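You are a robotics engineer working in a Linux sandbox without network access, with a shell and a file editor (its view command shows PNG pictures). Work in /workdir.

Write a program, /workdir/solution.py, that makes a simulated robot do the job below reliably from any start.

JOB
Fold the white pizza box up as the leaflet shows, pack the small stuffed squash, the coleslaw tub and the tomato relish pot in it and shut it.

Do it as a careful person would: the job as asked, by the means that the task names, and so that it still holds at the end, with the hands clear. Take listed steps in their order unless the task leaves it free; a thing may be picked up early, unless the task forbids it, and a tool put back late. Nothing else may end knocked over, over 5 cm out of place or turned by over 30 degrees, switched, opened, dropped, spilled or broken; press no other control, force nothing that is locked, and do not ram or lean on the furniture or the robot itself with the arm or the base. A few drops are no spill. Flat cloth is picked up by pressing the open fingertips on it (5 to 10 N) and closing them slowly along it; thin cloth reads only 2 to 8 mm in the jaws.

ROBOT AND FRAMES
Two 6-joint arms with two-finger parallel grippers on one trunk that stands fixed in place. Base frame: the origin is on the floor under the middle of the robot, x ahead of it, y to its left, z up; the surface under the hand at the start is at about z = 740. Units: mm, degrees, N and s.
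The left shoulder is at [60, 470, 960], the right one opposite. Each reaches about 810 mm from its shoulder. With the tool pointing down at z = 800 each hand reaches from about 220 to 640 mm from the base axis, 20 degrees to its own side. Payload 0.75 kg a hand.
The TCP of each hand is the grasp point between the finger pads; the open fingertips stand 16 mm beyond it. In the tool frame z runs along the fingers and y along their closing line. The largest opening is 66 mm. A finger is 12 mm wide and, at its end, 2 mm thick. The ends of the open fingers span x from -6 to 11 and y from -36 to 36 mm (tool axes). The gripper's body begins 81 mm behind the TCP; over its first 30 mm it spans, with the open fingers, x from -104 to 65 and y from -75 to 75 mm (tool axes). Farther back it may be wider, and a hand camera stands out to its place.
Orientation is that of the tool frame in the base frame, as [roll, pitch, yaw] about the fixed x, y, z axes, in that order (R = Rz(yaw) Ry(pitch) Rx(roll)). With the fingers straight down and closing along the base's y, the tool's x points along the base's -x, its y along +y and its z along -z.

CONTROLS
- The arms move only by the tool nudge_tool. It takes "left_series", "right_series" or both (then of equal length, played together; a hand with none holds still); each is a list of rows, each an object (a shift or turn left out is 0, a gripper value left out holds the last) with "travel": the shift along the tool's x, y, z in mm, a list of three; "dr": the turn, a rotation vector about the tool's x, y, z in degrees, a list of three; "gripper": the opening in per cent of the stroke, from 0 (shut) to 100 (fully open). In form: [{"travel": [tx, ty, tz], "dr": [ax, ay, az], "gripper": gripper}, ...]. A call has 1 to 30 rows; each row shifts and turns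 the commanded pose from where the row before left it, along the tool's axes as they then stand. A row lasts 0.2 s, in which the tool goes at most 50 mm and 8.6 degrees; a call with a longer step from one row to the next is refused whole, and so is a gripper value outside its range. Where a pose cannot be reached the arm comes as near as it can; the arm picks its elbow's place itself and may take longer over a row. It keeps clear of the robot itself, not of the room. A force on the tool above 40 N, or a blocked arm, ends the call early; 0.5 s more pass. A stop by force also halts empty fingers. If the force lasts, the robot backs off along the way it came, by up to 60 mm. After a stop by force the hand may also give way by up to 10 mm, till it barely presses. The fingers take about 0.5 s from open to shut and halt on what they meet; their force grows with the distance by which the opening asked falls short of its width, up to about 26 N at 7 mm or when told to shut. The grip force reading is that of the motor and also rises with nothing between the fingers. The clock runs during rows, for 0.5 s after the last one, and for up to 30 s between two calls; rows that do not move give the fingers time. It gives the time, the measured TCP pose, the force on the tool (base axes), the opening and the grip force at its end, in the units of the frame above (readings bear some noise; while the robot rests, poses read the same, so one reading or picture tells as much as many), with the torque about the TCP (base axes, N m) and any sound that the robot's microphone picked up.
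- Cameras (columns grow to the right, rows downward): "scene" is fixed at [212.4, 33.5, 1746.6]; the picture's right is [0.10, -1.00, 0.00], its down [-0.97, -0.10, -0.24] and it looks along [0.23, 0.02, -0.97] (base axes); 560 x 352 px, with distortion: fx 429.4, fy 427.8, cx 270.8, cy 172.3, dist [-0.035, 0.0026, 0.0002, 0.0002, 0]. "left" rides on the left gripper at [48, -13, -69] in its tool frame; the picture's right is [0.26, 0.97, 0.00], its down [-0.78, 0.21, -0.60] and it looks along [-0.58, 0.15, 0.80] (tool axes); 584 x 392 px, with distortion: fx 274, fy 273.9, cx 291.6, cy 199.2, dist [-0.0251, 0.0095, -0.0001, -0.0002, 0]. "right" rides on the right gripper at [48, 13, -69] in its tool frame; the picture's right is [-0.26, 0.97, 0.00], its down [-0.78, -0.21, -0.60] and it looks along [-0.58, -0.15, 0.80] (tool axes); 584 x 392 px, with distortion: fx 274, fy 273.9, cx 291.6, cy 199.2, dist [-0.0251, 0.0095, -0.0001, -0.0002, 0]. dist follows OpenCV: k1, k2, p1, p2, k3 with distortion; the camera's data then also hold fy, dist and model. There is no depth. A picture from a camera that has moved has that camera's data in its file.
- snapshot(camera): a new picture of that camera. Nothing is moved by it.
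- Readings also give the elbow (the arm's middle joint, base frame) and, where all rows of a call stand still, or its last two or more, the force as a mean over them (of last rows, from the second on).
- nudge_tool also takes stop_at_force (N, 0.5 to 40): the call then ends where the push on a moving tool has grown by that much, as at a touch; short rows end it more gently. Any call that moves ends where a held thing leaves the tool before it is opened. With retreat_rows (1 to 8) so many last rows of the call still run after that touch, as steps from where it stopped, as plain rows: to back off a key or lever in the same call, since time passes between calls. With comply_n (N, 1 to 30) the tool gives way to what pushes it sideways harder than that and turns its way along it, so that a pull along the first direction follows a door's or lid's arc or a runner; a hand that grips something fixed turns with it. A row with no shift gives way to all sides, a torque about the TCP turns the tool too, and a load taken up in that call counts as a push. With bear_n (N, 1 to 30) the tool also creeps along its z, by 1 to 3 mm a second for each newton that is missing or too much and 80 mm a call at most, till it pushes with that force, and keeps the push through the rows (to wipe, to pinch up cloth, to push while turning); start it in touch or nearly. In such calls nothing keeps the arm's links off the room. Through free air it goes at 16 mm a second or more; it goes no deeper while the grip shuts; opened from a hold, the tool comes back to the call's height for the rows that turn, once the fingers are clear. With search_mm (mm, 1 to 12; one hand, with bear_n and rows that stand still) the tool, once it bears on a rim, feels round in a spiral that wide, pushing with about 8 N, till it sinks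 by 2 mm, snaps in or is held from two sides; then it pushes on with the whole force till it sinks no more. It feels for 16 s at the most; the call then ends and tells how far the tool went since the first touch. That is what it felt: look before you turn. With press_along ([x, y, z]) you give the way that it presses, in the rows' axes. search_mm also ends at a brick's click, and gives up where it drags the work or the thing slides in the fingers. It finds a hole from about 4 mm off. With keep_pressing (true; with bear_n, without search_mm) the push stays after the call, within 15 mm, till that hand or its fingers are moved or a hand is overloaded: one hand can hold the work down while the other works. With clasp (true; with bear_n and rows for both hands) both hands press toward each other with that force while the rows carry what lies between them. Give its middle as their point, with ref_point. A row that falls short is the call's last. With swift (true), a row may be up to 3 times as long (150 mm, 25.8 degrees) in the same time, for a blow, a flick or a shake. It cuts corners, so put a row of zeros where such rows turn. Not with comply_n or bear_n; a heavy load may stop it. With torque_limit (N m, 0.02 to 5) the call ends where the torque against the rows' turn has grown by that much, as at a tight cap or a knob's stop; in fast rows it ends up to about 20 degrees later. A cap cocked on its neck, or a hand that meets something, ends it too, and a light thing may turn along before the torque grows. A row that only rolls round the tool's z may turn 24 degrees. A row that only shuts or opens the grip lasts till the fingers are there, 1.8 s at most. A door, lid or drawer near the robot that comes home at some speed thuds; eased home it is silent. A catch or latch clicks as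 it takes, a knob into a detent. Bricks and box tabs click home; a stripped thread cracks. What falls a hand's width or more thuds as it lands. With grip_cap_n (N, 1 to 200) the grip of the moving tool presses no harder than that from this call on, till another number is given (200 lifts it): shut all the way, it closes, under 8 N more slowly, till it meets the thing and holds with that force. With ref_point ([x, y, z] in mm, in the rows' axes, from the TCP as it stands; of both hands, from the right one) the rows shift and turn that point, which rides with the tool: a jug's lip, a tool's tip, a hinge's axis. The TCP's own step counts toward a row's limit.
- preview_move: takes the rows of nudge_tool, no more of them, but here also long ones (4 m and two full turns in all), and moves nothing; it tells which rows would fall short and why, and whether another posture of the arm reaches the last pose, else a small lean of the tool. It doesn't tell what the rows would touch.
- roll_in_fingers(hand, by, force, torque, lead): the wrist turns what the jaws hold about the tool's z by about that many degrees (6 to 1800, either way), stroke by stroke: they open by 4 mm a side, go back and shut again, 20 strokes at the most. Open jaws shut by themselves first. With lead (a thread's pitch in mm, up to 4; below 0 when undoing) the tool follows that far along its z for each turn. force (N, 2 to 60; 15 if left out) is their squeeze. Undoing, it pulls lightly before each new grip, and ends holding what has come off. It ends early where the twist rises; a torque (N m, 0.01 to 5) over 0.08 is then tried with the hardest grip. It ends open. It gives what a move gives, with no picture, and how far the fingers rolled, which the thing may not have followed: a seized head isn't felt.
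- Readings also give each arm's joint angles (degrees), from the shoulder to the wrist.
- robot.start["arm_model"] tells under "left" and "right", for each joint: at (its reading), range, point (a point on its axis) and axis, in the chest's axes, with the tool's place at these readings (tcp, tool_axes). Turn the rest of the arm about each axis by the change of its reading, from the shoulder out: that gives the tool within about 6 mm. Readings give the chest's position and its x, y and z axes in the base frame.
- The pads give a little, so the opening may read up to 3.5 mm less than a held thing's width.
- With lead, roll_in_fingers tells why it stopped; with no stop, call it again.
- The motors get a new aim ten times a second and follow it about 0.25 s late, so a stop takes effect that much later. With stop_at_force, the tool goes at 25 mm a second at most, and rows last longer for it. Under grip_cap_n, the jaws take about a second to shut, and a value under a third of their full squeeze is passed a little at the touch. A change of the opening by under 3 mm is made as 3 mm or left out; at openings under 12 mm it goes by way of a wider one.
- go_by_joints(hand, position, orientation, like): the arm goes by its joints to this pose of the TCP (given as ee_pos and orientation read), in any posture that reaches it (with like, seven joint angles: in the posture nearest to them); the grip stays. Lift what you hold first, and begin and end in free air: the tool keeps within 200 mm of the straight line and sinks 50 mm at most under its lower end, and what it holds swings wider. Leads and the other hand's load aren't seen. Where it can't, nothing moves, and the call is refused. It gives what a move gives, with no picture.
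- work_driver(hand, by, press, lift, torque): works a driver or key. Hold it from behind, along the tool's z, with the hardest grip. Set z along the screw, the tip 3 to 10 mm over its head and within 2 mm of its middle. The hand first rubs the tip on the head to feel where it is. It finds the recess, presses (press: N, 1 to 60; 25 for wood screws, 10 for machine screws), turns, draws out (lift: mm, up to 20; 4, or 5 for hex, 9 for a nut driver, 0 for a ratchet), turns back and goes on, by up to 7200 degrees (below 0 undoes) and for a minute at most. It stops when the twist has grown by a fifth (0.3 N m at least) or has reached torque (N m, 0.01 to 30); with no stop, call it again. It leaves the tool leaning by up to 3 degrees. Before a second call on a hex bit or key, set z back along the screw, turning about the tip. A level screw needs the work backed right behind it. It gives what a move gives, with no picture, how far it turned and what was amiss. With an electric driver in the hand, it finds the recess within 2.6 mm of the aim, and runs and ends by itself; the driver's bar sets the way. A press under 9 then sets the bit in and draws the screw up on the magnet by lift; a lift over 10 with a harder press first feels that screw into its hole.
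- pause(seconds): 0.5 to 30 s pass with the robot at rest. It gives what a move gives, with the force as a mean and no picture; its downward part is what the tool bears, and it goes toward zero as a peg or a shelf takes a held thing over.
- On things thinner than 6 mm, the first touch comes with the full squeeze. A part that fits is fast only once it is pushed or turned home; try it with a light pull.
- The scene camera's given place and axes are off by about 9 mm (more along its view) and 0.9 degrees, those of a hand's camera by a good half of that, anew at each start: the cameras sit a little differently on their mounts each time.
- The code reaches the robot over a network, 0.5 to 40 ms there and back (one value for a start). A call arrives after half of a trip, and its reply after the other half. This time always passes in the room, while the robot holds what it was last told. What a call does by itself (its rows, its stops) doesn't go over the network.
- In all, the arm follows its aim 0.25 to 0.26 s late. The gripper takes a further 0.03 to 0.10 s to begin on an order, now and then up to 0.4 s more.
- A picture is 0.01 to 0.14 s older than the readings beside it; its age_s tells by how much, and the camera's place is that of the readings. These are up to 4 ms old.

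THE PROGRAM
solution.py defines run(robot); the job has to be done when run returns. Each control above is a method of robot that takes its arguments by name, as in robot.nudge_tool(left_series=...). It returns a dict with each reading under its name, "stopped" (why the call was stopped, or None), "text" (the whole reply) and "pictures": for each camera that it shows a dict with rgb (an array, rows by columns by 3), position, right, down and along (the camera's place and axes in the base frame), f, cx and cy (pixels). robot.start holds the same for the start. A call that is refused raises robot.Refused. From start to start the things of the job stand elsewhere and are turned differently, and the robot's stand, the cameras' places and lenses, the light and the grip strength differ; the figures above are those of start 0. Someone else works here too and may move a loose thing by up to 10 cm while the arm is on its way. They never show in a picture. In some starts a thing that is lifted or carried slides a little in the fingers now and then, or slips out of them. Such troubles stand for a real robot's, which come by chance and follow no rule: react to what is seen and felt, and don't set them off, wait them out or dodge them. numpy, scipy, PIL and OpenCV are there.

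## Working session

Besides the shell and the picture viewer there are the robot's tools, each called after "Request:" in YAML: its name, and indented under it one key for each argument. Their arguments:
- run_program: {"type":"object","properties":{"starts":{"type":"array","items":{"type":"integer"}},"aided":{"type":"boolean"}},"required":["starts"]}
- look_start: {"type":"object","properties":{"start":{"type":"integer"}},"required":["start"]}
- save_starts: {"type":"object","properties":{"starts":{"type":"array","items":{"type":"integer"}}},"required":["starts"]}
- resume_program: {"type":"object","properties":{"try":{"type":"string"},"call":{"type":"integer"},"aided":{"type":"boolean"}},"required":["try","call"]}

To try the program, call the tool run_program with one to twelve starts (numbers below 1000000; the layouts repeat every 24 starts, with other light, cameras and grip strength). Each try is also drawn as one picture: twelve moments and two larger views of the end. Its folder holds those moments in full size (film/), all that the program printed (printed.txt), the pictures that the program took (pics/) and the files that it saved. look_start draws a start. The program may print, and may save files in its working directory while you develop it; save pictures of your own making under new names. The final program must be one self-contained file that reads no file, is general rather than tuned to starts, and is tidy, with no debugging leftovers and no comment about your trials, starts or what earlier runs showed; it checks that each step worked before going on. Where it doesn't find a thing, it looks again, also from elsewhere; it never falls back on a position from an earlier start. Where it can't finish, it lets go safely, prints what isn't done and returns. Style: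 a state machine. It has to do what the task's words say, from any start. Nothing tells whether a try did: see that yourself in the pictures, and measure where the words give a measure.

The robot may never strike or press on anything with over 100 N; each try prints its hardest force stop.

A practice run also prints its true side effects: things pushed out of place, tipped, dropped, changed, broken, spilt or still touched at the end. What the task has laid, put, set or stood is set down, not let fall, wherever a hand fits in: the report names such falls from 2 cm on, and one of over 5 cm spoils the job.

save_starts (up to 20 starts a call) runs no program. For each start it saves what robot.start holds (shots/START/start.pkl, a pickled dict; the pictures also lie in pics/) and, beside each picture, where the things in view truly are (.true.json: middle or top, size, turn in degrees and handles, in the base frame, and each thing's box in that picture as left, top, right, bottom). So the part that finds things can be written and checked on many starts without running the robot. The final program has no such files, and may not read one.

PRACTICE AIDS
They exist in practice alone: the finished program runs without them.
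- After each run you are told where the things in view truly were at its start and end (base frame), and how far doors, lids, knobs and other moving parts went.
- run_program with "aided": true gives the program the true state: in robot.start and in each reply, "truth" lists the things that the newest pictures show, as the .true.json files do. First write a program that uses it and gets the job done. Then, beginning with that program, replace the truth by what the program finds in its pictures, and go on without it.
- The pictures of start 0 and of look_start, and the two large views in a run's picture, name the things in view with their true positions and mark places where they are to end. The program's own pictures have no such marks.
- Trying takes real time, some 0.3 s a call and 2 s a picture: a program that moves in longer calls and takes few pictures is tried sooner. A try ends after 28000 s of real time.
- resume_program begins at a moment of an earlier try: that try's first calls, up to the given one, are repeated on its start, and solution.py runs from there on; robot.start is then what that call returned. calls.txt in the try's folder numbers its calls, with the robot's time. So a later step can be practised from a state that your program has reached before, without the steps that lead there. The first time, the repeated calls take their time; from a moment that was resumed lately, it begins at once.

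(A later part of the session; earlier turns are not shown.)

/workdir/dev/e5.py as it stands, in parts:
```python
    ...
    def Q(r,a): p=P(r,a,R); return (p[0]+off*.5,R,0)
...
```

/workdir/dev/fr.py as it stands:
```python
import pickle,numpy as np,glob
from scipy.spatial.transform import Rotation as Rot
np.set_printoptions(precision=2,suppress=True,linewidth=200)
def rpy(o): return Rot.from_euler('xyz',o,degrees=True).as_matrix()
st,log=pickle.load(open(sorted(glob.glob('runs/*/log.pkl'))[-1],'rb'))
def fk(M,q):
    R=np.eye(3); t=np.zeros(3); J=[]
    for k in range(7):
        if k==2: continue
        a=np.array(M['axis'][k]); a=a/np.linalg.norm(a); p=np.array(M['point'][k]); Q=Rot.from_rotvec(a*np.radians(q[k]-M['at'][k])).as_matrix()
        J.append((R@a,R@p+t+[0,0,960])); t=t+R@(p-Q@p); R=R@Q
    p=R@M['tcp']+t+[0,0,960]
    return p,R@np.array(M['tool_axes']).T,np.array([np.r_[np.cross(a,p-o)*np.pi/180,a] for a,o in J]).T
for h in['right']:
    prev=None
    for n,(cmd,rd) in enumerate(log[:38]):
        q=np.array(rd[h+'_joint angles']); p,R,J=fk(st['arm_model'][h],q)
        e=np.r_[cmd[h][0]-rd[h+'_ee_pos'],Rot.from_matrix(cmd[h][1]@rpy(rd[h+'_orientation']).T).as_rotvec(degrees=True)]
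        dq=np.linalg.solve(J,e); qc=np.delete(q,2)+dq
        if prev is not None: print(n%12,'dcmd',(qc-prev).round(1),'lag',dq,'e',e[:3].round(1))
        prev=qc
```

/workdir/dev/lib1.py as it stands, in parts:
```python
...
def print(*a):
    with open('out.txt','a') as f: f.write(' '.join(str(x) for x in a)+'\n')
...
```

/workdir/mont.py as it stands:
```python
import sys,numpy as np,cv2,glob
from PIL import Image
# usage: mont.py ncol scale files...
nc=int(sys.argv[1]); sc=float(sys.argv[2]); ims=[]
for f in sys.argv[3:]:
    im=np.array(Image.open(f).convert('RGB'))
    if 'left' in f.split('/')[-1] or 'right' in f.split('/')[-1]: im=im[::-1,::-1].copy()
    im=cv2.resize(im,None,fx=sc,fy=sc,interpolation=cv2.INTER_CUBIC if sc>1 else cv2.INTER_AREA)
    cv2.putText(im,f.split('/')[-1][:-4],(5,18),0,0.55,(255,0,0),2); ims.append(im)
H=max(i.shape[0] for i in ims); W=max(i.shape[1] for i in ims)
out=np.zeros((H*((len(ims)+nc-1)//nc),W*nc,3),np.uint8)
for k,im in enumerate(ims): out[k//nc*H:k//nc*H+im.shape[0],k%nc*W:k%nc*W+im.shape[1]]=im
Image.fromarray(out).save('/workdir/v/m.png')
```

```bash
cd /workdir && python3 -c "
import pickle,json
s=pickle.load(open('shots/12/start.pkl','rb'))
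print(s.keys())
print(s['text'][:3000])
print(json.dumps(s['arm_model'],indent=0).replace('\n',' ')[:3000])
" ; ls shots/12 shots/12/pics; cat shots/12/pics/*scene*.true.json | tr -d '\n ' | head -c 6000
```

```text
dict_keys(['stopped', 'text', 'time_s', 'left_ee_pos', 'left_orientation', 'left_contact_force', 'left_moment', 'left_opening', 'left_gripper_force', 'left_joint angles', 'left_elbow', 'right_ee_pos', 'right_orientation', 'right_contact_force', 'right_moment', 'right_opening', 'right_gripper_force', 'right_joint angles', 'right_elbow', 'chest position', 'chest axes', 'pictures', 'arm_model'])
time_s: 0.0
left_ee_pos: [410.0, 202.3, 974.6]
left_orientation: [179.4, -0.7, 179.7]
left_contact_force: [-0.1, 0.2, -0.2]
left_moment: [-0.05, -0.01, -0.02]
left_opening: 65.9
left_gripper_force: 0.1
left_joint angles: [37.4, 17.8, 0.0, 82.4, 0.0, 80.7, 37.1]
left_elbow: [177.9, 380.1, 1227.0]
right_ee_pos: [379.1, -173.5, 990.0]
right_orientation: [-179.3, -0.7, -179.8]
right_contact_force: [-0.4, 0.3, 0.0]
right_moment: [0.0, -0.02, 0.01]
right_opening: 65.9
right_gripper_force: 0.1
right_joint angles: [42.9, 16.5, 0.0, 81.4, 0.0, 83.1, 42.6]
right_elbow: [163.8, -373.1, 1231.0]
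chest position: [0.1, -0.1, 960.3]
chest axes: [[1.0, -0.0002, 0.0], [0.0002, 1.0, 0.0], [0.0, 0.0, 1.0]]
{ "left": { "at": [ 37.41, 17.83, 0.0, 82.35, -0.01, 80.72, 37.11 ], "range": [ [ -175.0, 175.0 ], [ -104.0, 70.0 ], [ 0.0, 0.0 ], [ 2.0, 178.0 ], [ -175.0, 175.0 ], [ -105.0, 126.0 ], [ -175.0, 175.0 ] ], "point": [ [ 60.0, 470.0, -48.0 ], [ 60.0, 470.0, 0.0 ], [ 60.0, 470.0, 0.0 ], [ 178.0, 379.8, 267.4 ], [ 334.4, 260.2, 232.0 ], [ 412.5, 200.4, 214.3 ], [ 411.2, 201.4, 109.6 ] ], "axis": [ [ 0.0, 0.0, -1.0 ], [ 0.6075, 0.7943, 0.0 ], [ 0.0, 0.0, 0.0 ], [ 0.6075, 0.7943, 0.0 ], [ -0.7818, 0.5979, 0.1767 ], [ 0.6075, 0.7943, 0.0001 ], [ 0.0124, -0.0097, 0.9999 ] ], "slides": [ false, false, false, false, false, false, false ], "tcp": [ 410.1, 202.3, 14.6 ], "tool_axes": [ [ -0.9999, 0.0043, 0.0117 ], [ 0.0044, 0.9999, 0.0097 ], [ -0.0117, 0.0097, -0.9999 ] ] }, "right": { "at": [ 42.94, 16.47, 0.0, 81.43, -0.04, 83.14, 42.64 ], "range": [ [ -175.0, 175.0 ], [ -104.0, 70.0 ], [ 0.0, 0.0 ], [ 2.0, 178.0 ], [ -175.0, 175.0 ], [ -105.0, 126.0 ], [ -175.0, 175.0 ] ], "point": [ [ 60.0, -470.0, -48.1 ], [ 60.0, -470.0, 0.0 ], [ 60.0, -470.0, 0.0 ], [ 164.1, -373.2, 270.8 ], [ 309.1, -238.2, 243.3 ], [ 381.6, -170.7, 229.6 ], [ 380.2, -172.1, 124.9 ] ], "axis": [ [ 0.0, 0.0, 1.0 ], [ -0.6813, 0.732, 0.0 ], [ 0.0, 0.0, 0.0 ], [ -0.6813, 0.732, 0.0 ], [ 0.7251, 0.6748, -0.1374 ], [ -0.6813, 0.732, -0.0007 ], [ -0.0128, -0.0128, -0.9998 ] ], "slides": [ false, false, false, false, false, false, false ], "tcp": [ 379.1, -173.3, 29.9 ], "tool_axes": [ [ -0.9999, -0.0044, 0.012 ], [ -0.0046, 0.9999, -0.0127 ], [ -0.012, -0.0128, -0.9998 ] ] } }
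shots/12:
pics
start.pkl

shots/12/pics:
000_left.json
000_left.png
000_left.true.json
000_right.json
000_right.png
000_right.true.json
000_scene.json
000_scene.png
000_scene.true.json
{"time_s":0.0,"things":[{"name":"whitepizzabox","centre":[422.0,-164.0,741.0],"size":[203.0,173.0,3.0],"yaw":-180.0,"tilt":0,"foot_top_z":[740.0,743.0],"box":[252,146,316,214]},{"name":"smallstuffedsquash","centre":[593.0,152.0,768.0],"size":[56.0,125.0,37.0],"yaw":-86.0,"tilt":0,"foot_top_z":[750.0,787.0],"box":[164,108,184,148]},{"name":"whitepizzaboxinside","top":[422.0,-165.0,743.0],"size":[176.0,136.0],"yaw":-180.0},{"name":"coleslawtub","centre":[473.0,145.0,769.0],"size":[56.0,56.0,38.0],"yaw":-86.0,"tilt":0,"foot_top_z":[750.0,788.0],"box":[168,155,187,175]},{"name":"tomatorelishpot","centre":[396.0,140.0,765.0],"size":[42.0,42.0,30.0],"yaw":-86.0,"tilt":0,"foot_top_z":[750.0,780.0],"box":[173,183,188,198]},{"name":"cherrycheeseboard","centre":[518.0,147.0,745.0],"size":[120.0,300.0,10.0],"yaw":-86.0,"tilt":0,"foot_top_z":[740.0,750.0],"box":[154,107,203,204]},{"name":"whitepizzaboxrightside","centre":[296.0,-164.0,741.0],"moves":"turns","axis":[0.0,1.0,0.0],"pivot":[320.0,-164.0,741.0],"now":-0.0,"shut_open":[90.0,0.0],"box":[258,209,317,230]},{"name":"whitepizzaboxbackwall","centre":[422.0,-275.0,741.0],"moves":"turns","axis":[-1.0,0.0,0.0],"pivot":[422.0,-250.0,741.0],"now":-0.0,"shut_open":[90.0,0.0],"box":[314,142,333,209]},{"name":"whitepizzaboxfrontwall","centre":[422.0,-53.0,741.0],"moves":"turns","axis":[1.0,0.0,0.0],"pivot":[422.0,-77.0,741.0],"now":-0.0,"shut_open":[90.0,0.0],"box":[236,147,257,215]},{"name":"whitepizzaboxrightbackear","centre":[296.0,-275.0,741.0],"handles":[[300.0,-296.0,741.0]],"moves":"turns","axis":[-1.0,0.0,0.0],"pivot":[295.0,-247.0,741.0],"now":0.0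,"shut_open":[90.0,0.0],"box":[316,208,336,225]},{"name":"whitepizzaboxrightfrontear","centre":[296.0,-52.0,741.0],"handles":[[300.0,-29.0,741.0]],"moves":"turns","axis":[1.0,0.0,0.0],"pivot":[295.0,-81.0,741.0],"now":-0.0,"shut_open":[90.0,0.0],"box":[239,214,260,230]},{"name":"whitepizzaboxwalltop","centre":[421.0,-25.0,741.0],"moves":"turns","axis":[1.0,0.0,0.0],"pivot":[421.0,-28.0,741.0],"now":-0.0,"shut_open":[90.0,0.0],"box":[234,150,240,214]},{"name":"whitepizzaboxleftside","centre":[548.0,-163.0,741.0],"moves":"turns","axis":[0.0,-1.0,0.0],"pivot":[523.0,-164.0,741.0],"now":0.0,"shut_open":[90.0,0.0],"box":[252,129,289,147]},{"name":"whitepizzaboxinnerwall","centre":[421.0,3.0,741.0],"handles":[[421.0,19.0,741.0]],"moves":"turns","axis":[1.0,0.0,0.0],"pivot":[421.0,-21.0,741.0],"now":-0.0,"shut_open":[90.0,0.0],"box":[218,150,239,214]},{"name":"whitepizzaboxleftbackear","centre":[548.0,-274.0,741.0],"handles":[[538.0,-295.0,741.0]],"moves":"turns","axis":[-1.0,0.0,0.0],"pivot":[549.0,-247.0,741.0],"now":0.0,"shut_open":[90.0,0.0],"box":[310,128,327,141]},{"name":"whitepizzaboxleftfrontear","centre":[548.0,-51.0,741.0],"handles":[[538.0,-28.0,741.0]],"moves":"turns","axis":[1.0,0.0,0.0],"pivot":[548.0,-80.0,741.0],"now":-0.0,"shut_open":[90.0,0.0],"box":[233,133,254,148]}]}
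```

View /workdir/runs/012_start12/film.png

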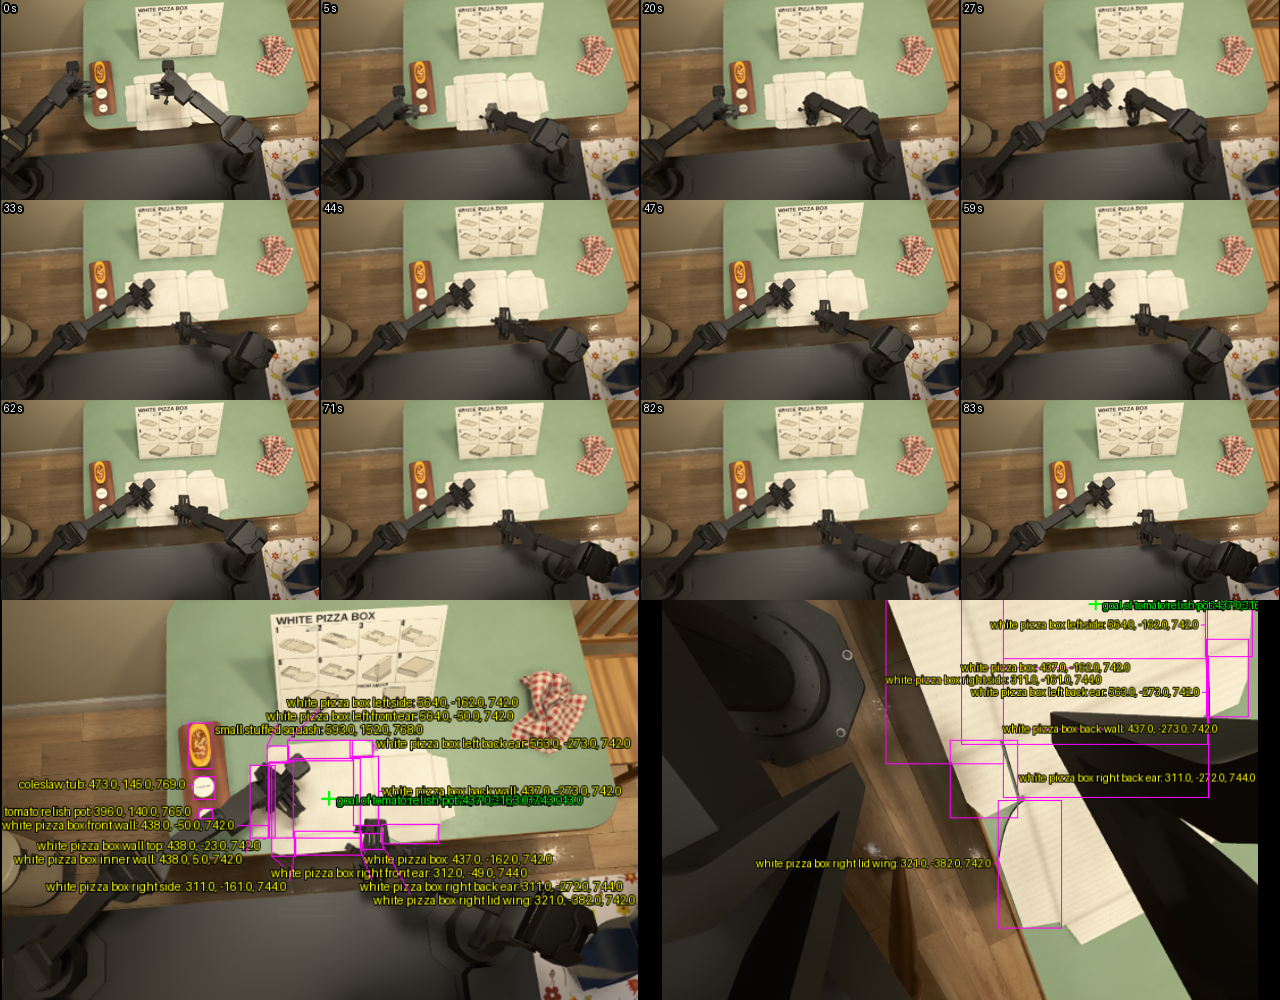

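```bash
cd /workdir && python3 mont.py 2 1.2 runs/012_start12/pics/035_scene.png runs/012_start12/pics/036_left.png runs/012_start12/pics/056_right.png runs/012_start12/pics/002_right.png; ls runs/00[45]*/pics
```

```text
runs/004_start12/pics:
000_left.json
000_left.png
000_right.json
000_right.png
000_scene.json
000_scene.png
005_right.json
005_right.png
008_right.json
008_right.png
010_right.json
010_right.png
012_right.json
012_right.png
014_right.json
014_right.png
016_right.json
016_right.png
019_right.json
019_right.png
021_right.json
021_right.png
023_scene.json
023_scene.png

runs/005_start12/pics:
000_left.json
000_left.png
000_right.json
000_right.png
000_scene.json
000_scene.png
005_right.json
005_right.png
007_right.json
007_right.png
010_right.json
010_right.png
012_right.json
012_right.png
014_right.json
014_right.png
017_right.json
017_right.png
019_right.json
019_right.png
021_right.json
021_right.png
023_right.json
023_right.png
026_right.json
026_right.png
028_right.json
028_right.png
030_right.json
030_right.png
033_right.json
033_right.png
035_right.json
035_right.png
037_right.json
037_right.png
041_left.json
041_left.png
043_left.json
043_left.png
047_left.json
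047_left.png
048_right.json
048_right.png
050_left.json
050_left.png
054_right.json
054_right.png
```

View /workdir/v/m.png

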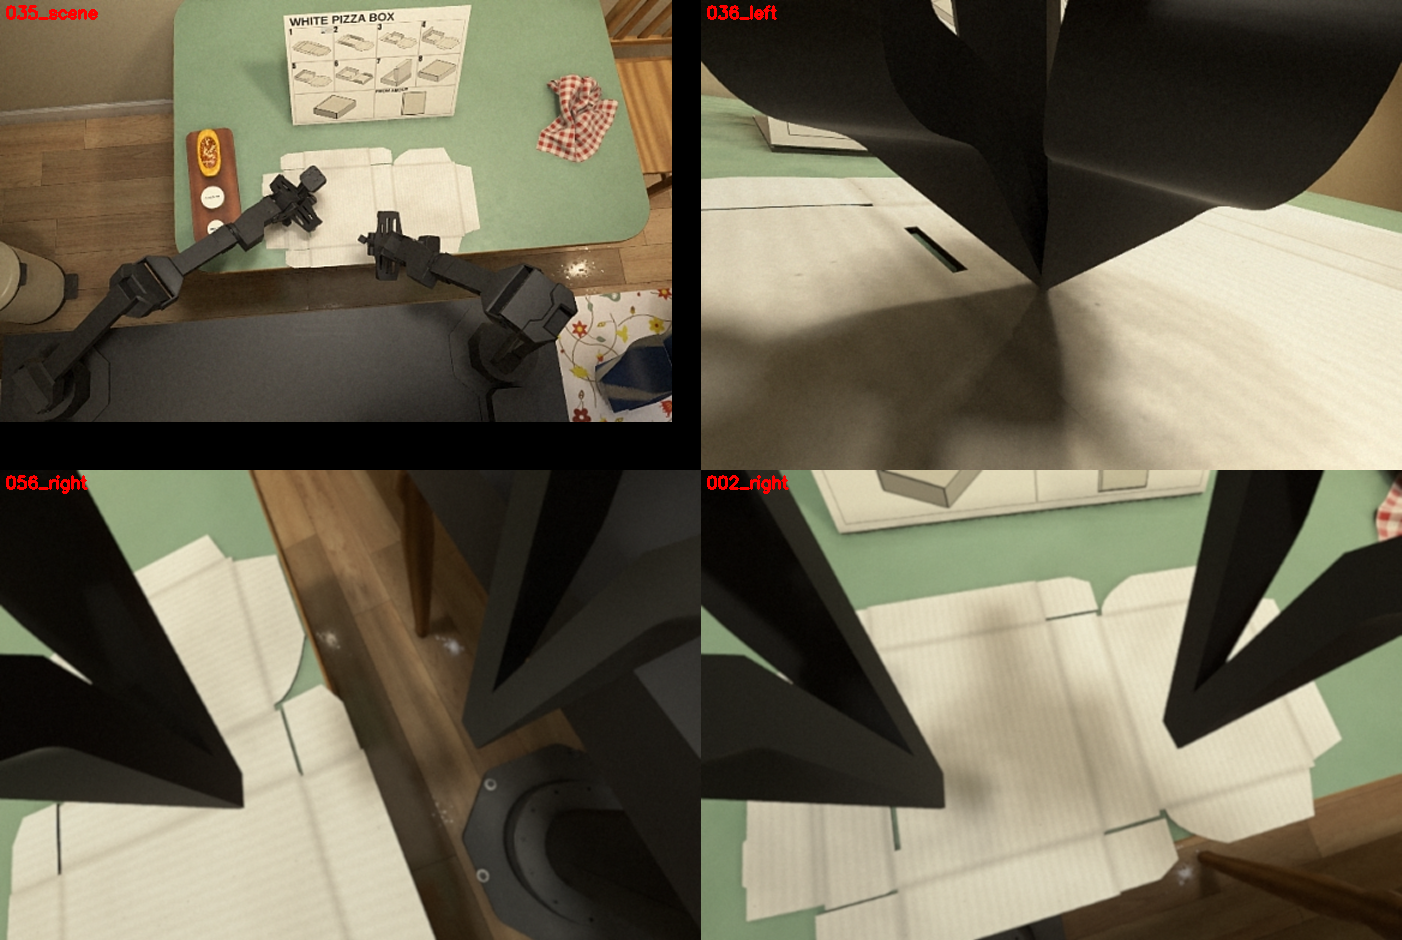

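```bash
cd /workdir && ls runs/*/log.pkl; python3 dev/fr.py; cat dev/e3.py
```

```text
runs/005_start12/log.pkl
runs/006_start12/log.pkl
1 dcmd [ 0.1 -0.2  0.5 -0.1 -0.4  0.1] lag [ 0.02  0.11  0.17 -0.27  0.03 -0.06] e [-0.5 -1.3 -1.2]
2 dcmd [ 0.1 -0.2  0.7 -0.  -0.3  0.2] lag [ 0.09 -0.12  0.78 -0.28 -0.2   0.05] e [-2.4 -1.9 -1.9]
3 dcmd [ 0.1 -0.2  0.5  0.1 -0.4  0.2] lag [ 0.07 -0.33  0.71 -0.22 -0.19  0.06] e [-1.9 -1.5 -0.1]
4 dcmd [ 0.  -0.2  0.7  0.1 -0.4  0.2] lag [ 0.12 -0.58  0.71 -0.13 -0.2   0.13] e [-1.8 -0.7  1.8]
5 dcmd [ 0.1 -0.2  0.5  0.  -0.3  0. ] lag [ 0.09 -0.75  0.62 -0.12 -0.23  0.04] e [-0.9 -0.3  3.3]
6 dcmd [-0.2  0.7 -0.9 -0.1  0.2 -0.2] lag [-0.13 -0.04 -0.15 -0.21 -0.06 -0.13] e [ 1.8 -0.8  0.8]
7 dcmd [-0.2  0.8 -1.1 -0.1  0.2 -0.2] lag [-0.02  0.28  0.1  -0.27 -0.26  0.11] e [ 0.4 -1.  -2.6]
8 dcmd [-0.2  0.8 -1.1 -0.1  0.4 -0.3] lag [-0.1   0.35  0.1  -0.38 -0.29  0.05] e [ 0.9 -1.8 -3.2]
9 dcmd [-0.3  0.8 -1.1 -0.1  0.3 -0.3] lag [-0.08  0.31  0.12 -0.46 -0.21  0.06] e [ 0.8 -2.1 -2.7]
10 dcmd [-0.2  0.8 -1.1 -0.   0.3 -0.3] lag [-0.19  0.4  -0.04 -0.5  -0.17 -0.05] e [ 1.7 -2.6 -2.9]
11 dcmd [ 0.1 -0.1  0.1 -0.  -0.1  0.1] lag [-0.09  0.2   0.22 -0.51 -0.29  0.09] e [ 0.9 -2.3 -2.4]
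0 dcmd [  5.  -17.6  27.2  -9.  -43.4 -18.8] lag [ 0.1  -0.87  0.48 -0.74 -0.28  0.34] e [ 0.5 -0.4  5.5]
1 dcmd [ 0.2  0.2 -0.2 -0.   0.   0.2] lag [ 0.29 -0.6   0.25 -0.79 -0.26  0.56] e [0.4 1.3 4.4]
2 dcmd [ 0.2  0.3 -0.3  0.   0.1  0.2] lag [ 0.26 -0.32 -0.   -0.66 -0.17  0.62] e [0.9 1.7 3.2]
3 dcmd [ 0.2  0.2 -0.1 -0.1  0.   0.3] lag [ 0.11 -0.13 -0.04 -0.55 -0.25  0.5 ] e [1.4 1.  1.8]
4 dcmd [ 0.1  0.3 -0.2 -0.1 -0.   0.2] lag [ 0.16  0.13 -0.2  -0.54 -0.27  0.45] e [1.6 1.6 0.5]
5 dcmd [ 0.1  0.3 -0.3  0.   0.1  0.2] lag [ 0.09  0.46 -0.33 -0.5  -0.19  0.32] e [ 1.8  1.1 -1.7]
6 dcmd [ 0.5  0.2 -0.7 -0.   0.5  0.3] lag [ 0.11  0.57 -0.38 -0.5  -0.12  0.43] e [ 1.6  1.2 -2.4]
7 dcmd [ 0.4  0.1 -0.5  0.1  0.5  0.2] lag [ 0.12  0.51 -0.33 -0.36 -0.12  0.33] e [ 1.2  1.3 -2.2]
8 dcmd [ 0.5  0.2 -0.6 -0.   0.5  0.3] lag [ 0.17  0.47 -0.37 -0.36 -0.01  0.46] e [ 0.9  1.6 -1.8]
9 dcmd [ 0.4  0.2 -0.6  0.1  0.6  0.2] lag [ 0.14  0.46 -0.37 -0.24 -0.01  0.44] e [ 0.8  1.5 -1.8]
10 dcmd [ 0.4  0.2 -0.6  0.1  0.5  0.3] lag [ 0.13  0.2  -0.08 -0.15 -0.16  0.4 ] e [ 0.   1.2 -1.1]
11 dcmd [ 0.1 -0.  -0.   0.   0.  -0. ] lag [ 0.12  0.18 -0.01 -0.13 -0.11  0.37] e [-0.4  0.8 -1.3]
0 dcmd [-13.9 -10.2  10.6  22.5   9.4  -9.7] lag [-0.12 -0.99  0.87 -0.09 -0.23  0.19] e [-2.2 -2.4  3.1]
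1 dcmd [ 0.1 -0.2 -0.1  0.1  0.3  0.1] lag [-0.   -0.96  0.73 -0.22 -0.2   0.37] e [-1.7 -1.7  3.5]
2 dcmd [ 0.3 -0.2  0.1  0.   0.2  0.3] lag [ 0.08 -0.9   0.68 -0.22 -0.21  0.54] e [-1.8 -1.1  3.3]
3 dcmd [ 0.1 -0.2 -0.  -0.1  0.1  0.2] lag [ 0.17 -0.98  0.64 -0.48 -0.26  0.47] e [-1.3 -1.   4. ]
4 dcmd [ 0.2 -0.2 -0.1  0.   0.3  0.2] lag [ 0.23 -0.89  0.58 -0.47 -0.2   0.52] e [-1.5 -0.6  3.6]
5 dcmd [ 0.3 -0.3 -0.   0.   0.2  0.3] lag [ 0.19 -0.84  0.44 -0.46 -0.    0.47] e [-1.3 -0.8  3.9]
6 dcmd [-0.5 -0.2 -0.1 -0.   0.4 -0.5] lag [-0.23 -0.87  0.28 -0.48  0.09 -0.03] e [ 0.8 -3.   4.8]
7 dcmd [-0.3 -0.3 -0.1 -0.   0.5 -0.4] lag [-0.15 -0.89  0.23 -0.49  0.06  0.05] e [ 0.9 -2.4  5.1]
8 dcmd [-0.5 -0.3 -0.1 -0.   0.3 -0.5] lag [-0.13 -0.9   0.09 -0.51  0.01 -0.02] e [ 1.7 -1.9  5.8]
9 dcmd [-0.5 -0.3 -0.1  0.1  0.4 -0.4] lag [-0.22 -1.14 -0.   -0.45 -0.06 -0.14] e [ 2.9 -1.7  7.9]
10 dcmd [-0.4 -0.2 -0.2 -0.1  0.4 -0.4] lag [-0.16 -0.8  -0.2  -0.52 -0.02  0.05] e [ 3.2 -1.4  6.3]
11 dcmd [ 0.  -0.  -0.1  0.   0.1  0. ] lag [-0.13 -0.72 -0.15 -0.5  -0.04  0.07] e [ 2.8 -1.3  5.6]
0 dcmd [-9.9  0.9  8.7 18.2  2.  18. ] lag [-0.16  0.24  0.4  -0.61 -0.25  0.47] e [-1.4 -3.4 -3.6]
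1 dcmd [ 0.1 -0.3  0.   0.1  0.2  0.1] lag [-0.1  -0.03  0.31 -0.51 -0.08  0.49] e [-1.2 -2.6 -1.4]
def run(robot):
    b=Bot(robot); log=[]; rng=np.random.default_rng(1)
    import builtins; pr=builtins.print; builtins.print=lambda *a,**k:None
    b.go(left=[([330,200,880],DOWN)],right=[([400,-250,880],DOWN)])
    C={'left':np.array([330,200,850.]),'right':np.array([400,-250,850.])}
    for k in range(14):
        T={h:(C[h]+rng.uniform(-1,1,3)*[70,70,30],rv(rng.uniform(-1,1,3)*[25,25,40])@DOWN) for h in C}
        b.go(left=[T['left']],right=[T['right']]); log.append((dict(b.cmd),b.last))
        for j in range(2):
            d=unit(rng.normal(size=3))*[2,4][j]
            for i in range(5):
                b.go(left=[(b.cmd['left'][0]+d,None)],right=[(b.cmd['right'][0]+d,None)]); log.append((dict(b.cmd),b.last))
        b.last=robot.pause(seconds=2); log.append((dict(b.cmd),b.last))
    builtins.print=pr
    pickle.dump((robot.start,log),open('log.pkl','wb'))
```

```bash
mkdir -p /workdir/src && cd /workdir && cat > dev/ik.py <<'EOF'
import numpy as np, pickle
from scipy.spatial.transform import Rotation as Rot
def rpy(o): return Rot.from_euler('xyz',o,degrees=True).as_matrix()
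def rx(a): a=np.radians(a); c,s=np.cos(a),np.sin(a); return np.array([[1,0,0],[0,c,-s],[0,s,c]])
def ry(a): a=np.radians(a); c,s=np.cos(a),np.sin(a); return np.array([[c,0,s],[0,1,0],[-s,0,c]])
def rz(a): a=np.radians(a); c,s=np.cos(a),np.sin(a); return np.array([[c,-s,0],[s,c,0],[0,0,1]])
L1,L2,L3,OFF=305.9,300.,200.,11.3
def fk(h,q):
    s=1 if h=='right' else -1
    sh=np.array([60,-470*s,960.]); W=rz(s*q[0])
    e=sh+W@ry(q[1]+OFF)@[0,0,L1]; F=W@ry(q[1]+q[2]); w=e+F@[0,0,L2]
    R=F@rz(s*q[3])@ry(q[4])@rz(s*q[5])
    return w+L3*R[:,2],R
if __name__=='__main__':
    np.set_printoptions(precision=2,suppress=True,linewidth=200)
    st,log=pickle.load(open('runs/006_start12/log.pkl','rb'))
    for h in('left','right'):
        for cmd,rd in log[::12]:
            q=np.delete(rd[h+'_joint angles'],2); p,R=fk(h,q)
            print(h,q,p-rd[h+'_ee_pos'],Rot.from_matrix(R@rpy(rd[h+'_orientation']).T).as_rotvec(degrees=True))
    for i in range(0,24,3):
        s=pickle.load(open(f'shots/{i}/start.pkl','rb')); print(s['chest position'],s['chest axes'],s['arm_model']['right']['point'][1],s['arm_model']['left']['point'][1])
EOF
python3 dev/ik.py
```

```text
left [ 49.9  18.6 115.5 -26.   58.1  60.3] [ 0.3  -0.11 -0.63] [-0.03  0.09 -0.07]
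left [ 51.4   9.9 118.5   3.9  41.7  86.9] [ 0.29 -0.96  0.07] [-0.08 -0.03 -0.03]
left [ 42.1   4.8 133.5  34.4  32.1  42.8] [ 0.51 -0.19 -0.22] [-0.03  0.04 -0.01]
left [53.6 32.5 82.4  3.7 90.3 51.1] [-0.2  -0.1  -0.11] [-0.03  0.13 -0.06]
left [ 30.9  19.1 110.4  32.3  43.9  42.5] [-0.16 -0.57 -0.6 ] [-0.02  0.11 -0.1 ]
left [ 41.   14.6 119.6  31.4  23.3   8. ] [ 0.18 -0.08 -0.14] [-0.01  0.02  0.03]
left [ 40.2  18.8 114.3  10.6  22.7  52.7] [ 0.23 -0.45 -0.49] [-0.03  0.06 -0.07]
left [ 57.2  12.5 122.4  -7.1  33.   69. ] [ 0.23 -0.13 -0.84] [ 0.07  0.08 -0.11]
left [ 46.3  18.  111.8 -12.2  58.8  25.6] [ 0.55  0.05 -0.25] [ 0.03 -0.04  0.03]
left [ 39.8  11.  120.2   1.1  38.6  74.2] [ 0.79 -0.51  0.09] [-0.05  0.01 -0.03]
left [ 56.7  23.9 109.  -40.2  53.8  67.6] [ 0.07  0.25 -0.86] [0.06 0.07 0.06]
left [ 47.   19.1 107.9  16.7  59.4  45.7] [-0.23 -0.26 -0.56] [-0.06  0.11 -0.06]
left [ 65.8  14.6 112.4 -20.8  56.  114.2] [ 0.17 -0.26 -0.37] [-0.08  0.09 -0.1 ]
left [38.7 34.8 81.  -8.3 90.   1.9] [-0.16 -0.3  -0.24] [-0.06  0.06 -0.07]
right [ 34.   39.8  73.9 -12.3  89.8  33.6] [-0.26  0.15 -0.7 ] [0.04 0.16 0.04]
right [ 38.3  26.2  97.7 -21.3  46.6  13.9] [ 0.42  0.31 -0.65] [-0.05  0.04  0.08]
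right [ 27.7  18.3 103.8   0.8  58.7   6.7] [ 0.02  0.39 -0.71] [-0.05  0.06  0.08]
right [ 16.5  15.5 112.2  19.5  64.   23.2] [ 0.15 -0.01 -0.4 ] [-0.02 -0.01  0.08]
right [35.  43.  63.7  1.5 91.7 58. ] [-0.03 -0.31 -0.51] [0.02 0.07 0.07]
right [ 33.   16.5 114.1  17.6  50.9  27. ] [ 0.8   0.24 -0.45] [ 0.03 -0.02  0.05]
right [24.6 25.4 97.4  1.  66.2 27.8] [0.44 0.16 0.14] [ 0.03  0.05 -0.03]
right [ 26.9  32.   81.4  14.4  69.6 -11.4] [ 0.29 -0.12 -0.64] [-0.1   0.08  0.01]
right [ 21.7  20.7 112.4  28.2  28.2 -20. ] [ 0.63  0.07 -0.42] [-0.04  0.06 -0.01]
right [43.9 25.6 92.2  0.6 72.1 52.8] [-0.3   0.16 -0.81] [-0.08  0.11  0.05]
right [20.6 33.6 78.3  9.4 81.7  8.1] [ 0.31  0.27 -0.24] [0.02 0.03 0.02]
right [32.2 41.2 67.9  1.9 88.5 51.9] [ 0.17 -0.31 -0.88] [-0.08  0.13 -0.  ]
right [ 38.4  11.3 126.5  -4.3  27.7  71.6] [ 0.28  0.15 -0.79] [-0.05  0.08  0.13]
right [ 38.   10.7 128.3  -9.8  30.5  65.4] [ 0.63  0.54 -0.07] [ 0.01 -0.02  0.02]
[0.1, -0.1, 960.0] [[1.0, -0.0002, 0.0], [0.0002, 1.0, 0.0], [0.0, 0.0, 1.0]] [60.0, -470.0, 0.0] [60.0, 470.0, 0.0]
[0.1, -0.1, 960.1] [[1.0, 0.0, 0.0], [0.0, 1.0, 0.0], [0.0, 0.0, 1.0]] [60.0, -470.0, 0.0] [60.0, 470.0, 0.0]
[0.2, 0.1, 960.0] [[1.0, -0.0002, 0.0], [0.0002, 1.0, 0.0], [0.0, 0.0, 1.0]] [60.0, -470.0, 0.0] [60.0, 470.0, 0.0]
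[-0.0, 0.1, 960.0] [[1.0, -0.0002, 0.0], [0.0002, 1.0, 0.0], [0.0, 0.0, 1.0]] [60.0, -470.0, 0.0] [60.0, 470.0, 0.0]
[0.1, -0.1, 960.3] [[1.0, -0.0002, 0.0], [0.0002, 1.0, 0.0], [0.0, 0.0, 1.0]] [60.0, -470.0, 0.0] [60.0, 470.0, 0.0]
[0.1, -0.1, 960.1] [[1.0, -0.0002, 0.0], [0.0002, 1.0, 0.0], [0.0, 0.0, 1.0]] [60.0, -470.0, 0.0] [60.0, 470.0, 0.0]
[-0.0, 0.2, 959.9] [[1.0, 0.0, 0.0], [0.0, 1.0, 0.0], [0.0, 0.0, 1.0]] [60.0, -470.0, 0.0] [60.0, 470.0, 0.0]
[0.0, 0.2, 960.2] [[1.0, 0.0, 0.0], [0.0, 1.0, 0.0], [0.0, 0.0, 1.0]] [60.0, -470.0, 0.0] [60.0, 470.0, 0.0]
```

```bash
cd /workdir && cat >> dev/ik.py <<'EOF'
def ik(h,p,R,like=None):
    s=1 if h=='right' else -1
    w=p-L3*R[:,2]-[60,-470*s,960.]
    a=np.degrees(np.arctan2(w[1],w[0])); r=np.hypot(w[0],w[1]); d=np.linalg.norm(w)
    c=np.clip((d*d-L1*L1-L2*L2)/(2*L1*L2),-1,1); el=np.degrees(np.arccos(c))
    up=np.degrees(np.arctan2(r,w[2])-np.arctan2(L2*np.sqrt(1-c*c),L1+L2*c))
    M=(rz(a)@ry(up+el)).T@R
    return np.array([s*a,up-OFF,el+OFF,s*np.degrees(np.arctan2(M[1,2],M[0,2])),np.degrees(np.arccos(np.clip(M[2,2],-1,1))),s*np.degrees(np.arctan2(M[2,1],-M[2,0]))])
EOF
cat > dev/lag.py <<'EOF'
import sys; sys.path.insert(0,'dev')
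from ik import *
from scipy.optimize import least_squares
np.set_printoptions(precision=2,suppress=True,linewidth=200)
st,log=pickle.load(open('runs/006_start12/log.pkl','rb'))
for h in('left','right'):
    QC=np.array([ik(h,*c[h]) for c,rd in log]); Q=np.array([ik(h,np.array(rd[h+'_ee_pos']),rpy(rd[h+'_orientation'])) for c,rd in log])
    print(h,'ik-read',(Q-np.array([np.delete(rd[h+'_joint angles'],2) for c,rd in log])).mean(0))
    lag=QC-Q; d=np.diff(QC,axis=0,prepend=QC[:1])
    for j in range(6):
        def sim(x):
            out=[];z=0
            for k in range(len(Q)):
                z=np.clip(z+x[2]*d[k,j],-abs(x[0]),abs(x[0]))
                q=np.radians(Q[k]); g=[np.sin(q[1]+.2),np.sin(q[1]+q[2])]
                out.append(z+x[1]+x[3]*(g[0]-.5)+x[4]*(g[1]-.8))
            return np.array(out)
        s=least_squares(lambda x:np.r_[sim(x)-lag[:,j],x[3:]*.3],[.4,0,.8,0,0])
        print(j,s.x,'rms',lag[:,j].std().round(2),'->',s.fun.std().round(2))
    if h=='right':
        for k in range(0,72): print(k%12,d[k].round(1),lag[k])
EOF
python3 dev/lag.py | grep -v '^left \[\|^right \[' 
```

```text
left ik-read [ 0.01 -0.11  0.09 -0.06 -0.    0.1 ]
0 [ 0.11 -0.    0.87  0.16 -0.2 ] rms 0.14 -> 0.08
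1 [ 0.68 -0.03  1.18 -1.18 -0.06] rms 0.6 -> 0.23
2 [0.36 0.07 0.89 1.   0.33] rms 0.39 -> 0.2
3 [ 0.04  0.21  1.11 -0.84  0.95] rms 0.31 -> 0.3
4 [ 0.24 -0.09  1.8  -1.19  0.27] rms 0.31 -> 0.19
5 [-0.01 -0.12  0.12  0.53 -0.34] rms 0.3 -> 0.29
right ik-read [ 0.01 -0.11  0.09 -0.03 -0.01  0.07]
0 [ 0.15 -0.13  1.27 -0.13  0.4 ] rms 0.18 -> 0.11
1 [ 0.66 -0.14  0.95 -0.55 -0.42] rms 0.56 -> 0.2
2 [ 0.42  0.27  1.68  0.29 -0.04] rms 0.47 -> 0.28
3 [ 0.1  -0.43  0.21  0.22  1.57] rms 0.3 -> 0.23
4 [ 0.18 -0.29  1.92 -0.18  0.35] rms 0.27 -> 0.21
5 [ 0.26  0.12  0.57 -0.62 -0.71] rms 0.3 -> 0.2
0 [0. 0. 0. 0. 0. 0.] [ 0.02  0.43 -0.63 -0.35  0.56 -0.16]
1 [ 0.1 -0.2  0.6  0.  -0.4  0.2] [ 0.02  0.11  0.17 -0.27  0.03 -0.05]
2 [ 0.1 -0.2  0.6  0.  -0.4  0.2] [ 0.09 -0.12  0.78 -0.28 -0.2   0.06]
3 [ 0.1 -0.2  0.6  0.  -0.4  0.2] [ 0.07 -0.33  0.71 -0.22 -0.19  0.06]
4 [ 0.1 -0.2  0.6  0.  -0.4  0.2] [ 0.12 -0.58  0.7  -0.13 -0.2   0.13]
5 [ 0.1 -0.2  0.6  0.  -0.4  0.1] [ 0.09 -0.75  0.61 -0.12 -0.23  0.04]
6 [-0.2  0.7 -1.  -0.1  0.2 -0.2] [-0.13 -0.04 -0.15 -0.2  -0.07 -0.13]
7 [-0.2  0.7 -1.  -0.1  0.2 -0.2] [-0.02  0.28  0.1  -0.27 -0.26  0.11]
8 [-0.2  0.8 -1.1 -0.1  0.3 -0.2] [-0.1   0.35  0.1  -0.38 -0.29  0.06]
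9 [-0.2  0.8 -1.1 -0.1  0.3 -0.2] [-0.08  0.31  0.11 -0.46 -0.21  0.06]
10 [-0.2  0.8 -1.1 -0.1  0.3 -0.2] [-0.18  0.41 -0.05 -0.5  -0.17 -0.05]
11 [0. 0. 0. 0. 0. 0.] [-0.09  0.21  0.22 -0.51 -0.29  0.09]
0 [  5.  -17.7  27.2  -9.  -43.4 -18.7] [ 0.1  -0.87  0.47 -0.74 -0.28  0.34]
1 [ 0.2  0.3 -0.2 -0.   0.   0.2] [ 0.29 -0.6   0.25 -0.79 -0.26  0.56]
2 [ 0.2  0.3 -0.2 -0.   0.   0.2] [ 0.26 -0.31 -0.01 -0.67 -0.16  0.62]
3 [ 0.2  0.3 -0.2 -0.   0.   0.2] [ 0.11 -0.13 -0.04 -0.55 -0.25  0.51]
4 [ 0.2  0.3 -0.2 -0.   0.   0.2] [ 0.16  0.13 -0.2  -0.54 -0.27  0.45]
5 [ 0.2  0.3 -0.2 -0.   0.   0.2] [ 0.08  0.46 -0.33 -0.5  -0.19  0.32]
6 [ 0.4  0.2 -0.6  0.1  0.5  0.3] [ 0.11  0.57 -0.38 -0.5  -0.11  0.43]
7 [ 0.4  0.2 -0.6  0.1  0.5  0.3] [ 0.12  0.51 -0.34 -0.36 -0.12  0.33]
8 [ 0.4  0.2 -0.6  0.1  0.5  0.2] [ 0.17  0.48 -0.37 -0.36 -0.01  0.46]
9 [ 0.4  0.2 -0.6  0.1  0.5  0.2] [ 0.14  0.46 -0.37 -0.24 -0.    0.43]
10 [ 0.4  0.2 -0.6  0.1  0.5  0.2] [ 0.13  0.2  -0.08 -0.15 -0.15  0.4 ]
11 [0. 0. 0. 0. 0. 0.] [ 0.12  0.18 -0.01 -0.13 -0.11  0.37]
0 [-14.  -10.2  10.5  22.7   9.4  -9.7] [-0.12 -0.98  0.86 -0.09 -0.22  0.19]
1 [ 0.2 -0.2 -0.  -0.   0.2  0.2] [-0.   -0.96  0.72 -0.22 -0.19  0.37]
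2 [ 0.2 -0.2 -0.  -0.   0.2  0.2] [ 0.08 -0.9   0.67 -0.22 -0.21  0.55]
3 [ 0.2 -0.2 -0.  -0.   0.2  0.2] [ 0.17 -0.98  0.63 -0.49 -0.26  0.47]
4 [ 0.2 -0.2 -0.  -0.   0.2  0.2] [ 0.23 -0.89  0.58 -0.47 -0.19  0.53]
5 [ 0.2 -0.2 -0.  -0.   0.2  0.2] [ 0.19 -0.84  0.43 -0.46  0.01  0.48]
6 [-0.4 -0.3 -0.1 -0.   0.4 -0.4] [-0.23 -0.86  0.27 -0.48  0.1  -0.03]
7 [-0.4 -0.3 -0.1 -0.   0.4 -0.4] [-0.15 -0.88  0.22 -0.49  0.07  0.05]
8 [-0.4 -0.3 -0.1 -0.   0.4 -0.4] [-0.13 -0.89  0.08 -0.51  0.01 -0.02]
9 [-0.4 -0.3 -0.1 -0.   0.4 -0.4] [-0.22 -1.13 -0.02 -0.44 -0.06 -0.15]
10 [-0.4 -0.3 -0.1 -0.   0.4 -0.4] [-0.16 -0.78 -0.21 -0.51 -0.02  0.04]
11 [0. 0. 0. 0. 0. 0.] [-0.13 -0.71 -0.16 -0.5  -0.04  0.07]
0 [-9.9  0.9  8.7 18.2  2.1 18.1] [-0.16  0.25  0.39 -0.61 -0.26  0.48]
1 [ 0.1 -0.3  0.1 -0.   0.2  0.2] [-0.1  -0.03  0.31 -0.51 -0.08  0.49]
2 [ 0.1 -0.3  0.1 -0.   0.2  0.2] [ 0.03 -0.35  0.36 -0.54  0.1   0.41]
3 [ 0.1 -0.3  0.1 -0.   0.2  0.2] [ 0.09 -0.68  0.36 -0.53  0.07  0.42]
4 [ 0.1 -0.3  0.1 -0.   0.2  0.2] [ 0.05 -0.69  0.28 -0.56  0.16  0.42]
5 [ 0.1 -0.3  0.1 -0.   0.2  0.2] [ 0.16 -0.78  0.36 -0.53  0.15  0.5 ]
6 [ 0.2 -0.7  0.5  0.   0.1  0.2] [ 0.06 -0.71  0.48 -0.53 -0.01  0.35]
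7 [ 0.2 -0.7  0.5  0.   0.1  0.3] [ 0.11 -0.73  0.49 -0.51 -0.01  0.4 ]
8 [ 0.2 -0.7  0.5  0.   0.1  0.3] [ 0.13 -0.59  0.35 -0.51 -0.01  0.41]
9 [ 0.2 -0.7  0.5  0.   0.1  0.3] [ 0.08 -0.63  0.48 -0.51 -0.08  0.33]
10 [ 0.2 -0.7  0.5  0.   0.1  0.3] [ 0.19 -0.68  0.51 -0.49 -0.08  0.43]
11 [0. 0. 0. 0. 0. 0.] [ 0.17 -0.62  0.42 -0.5  -0.05  0.43]
0 [ 16.9  32.8 -51.9 -18.   26.   32.2] [-0.07  0.29  0.14 -0.49 -0.44 -0.02]
1 [ 0.2 -0.2  0.2  0.1  0.   0.2] [ 0.08  0.14  0.25 -0.36 -0.35  0.1 ]
2 [ 0.2 -0.2  0.2  0.1  0.   0.2] [ 0.08 -0.01  0.37 -0.34 -0.32  0.19]
3 [ 0.2 -0.2  0.2  0.1  0.   0.2] [ 0.03 -0.25  0.62 -0.21 -0.36  0.13]
4 [ 0.2 -0.2  0.2  0.1  0.   0.2] [ 0.12 -0.46  0.8  -0.19 -0.34  0.21]
5 [ 0.2 -0.2  0.2  0.1  0.   0.2] [ 0.09 -0.6   0.91 -0.14 -0.38  0.19]
6 [ 0.2 -0.7  0.9  0.1 -0.2  0.2] [ 0.14 -1.37  0.99 -0.11 -0.58  0.17]
7 [ 0.2 -0.7  0.9  0.1 -0.2  0.2] [ 0.19 -1.36  0.84 -0.18 -0.49  0.25]
8 [ 0.2 -0.7  0.9  0.1 -0.2  0.2] [ 0.11 -1.48  1.12 -0.1  -0.6   0.23]
9 [ 0.2 -0.7  0.9  0.1 -0.1  0.2] [ 0.2  -1.47  1.1  -0.1  -0.58  0.23]
10 [ 0.2 -0.7  0.8  0.1 -0.1  0.2] [ 0.19 -1.46  1.14 -0.06 -0.72  0.22]
11 [0. 0. 0. 0. 0. 0.] [ 0.16 -1.35  1.   -0.12 -0.61  0.19]
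0 [ -4.3 -22.8  45.6  16.2 -39.9 -33.2] [-0.37 -0.47  0.41  0.19 -0.34 -0.39]
1 [-0.2  0.  -0.3 -0.1  0.3 -0. ] [-0.41 -0.42  0.04  0.1   0.01 -0.39]
2 [-0.2  0.  -0.3 -0.1  0.3 -0. ] [-0.43 -0.43 -0.28 -0.04  0.04 -0.4 ]
3 [-0.2  0.  -0.3 -0.1  0.3 -0. ] [-0.46 -0.37 -0.4  -0.06  0.1  -0.4 ]
4 [-0.2  0.  -0.4 -0.1  0.3 -0. ] [-0.51 -0.32 -0.41 -0.05  0.08 -0.47]
5 [-0.2  0.  -0.4 -0.1  0.3 -0. ] [-0.45 -0.29 -0.26 -0.12 -0.05 -0.51]
6 [-0.1  0.7 -0.6  0.  -0.1 -0.2] [-0.39  0.46 -0.15 -0.02 -0.21 -0.4 ]
7 [-0.1  0.7 -0.7  0.  -0.1 -0.1] [-0.27  0.73 -0.32 -0.15 -0.41 -0.16]
8 [-0.1  0.7 -0.7  0.  -0.  -0.1] [-0.29  0.85 -0.52 -0.06 -0.35 -0.31]
9 [-0.1  0.7 -0.7  0.  -0.  -0.1] [-0.24  0.7  -0.31 -0.1  -0.51 -0.26]
10 [-0.1  0.7 -0.7  0.  -0.  -0.1] [-0.28  0.69 -0.33 -0.1  -0.49 -0.2 ]
11 [0. 0. 0. 0. 0. 0.] [-0.28  0.69 -0.31 -0.16 -0.35 -0.25]
```

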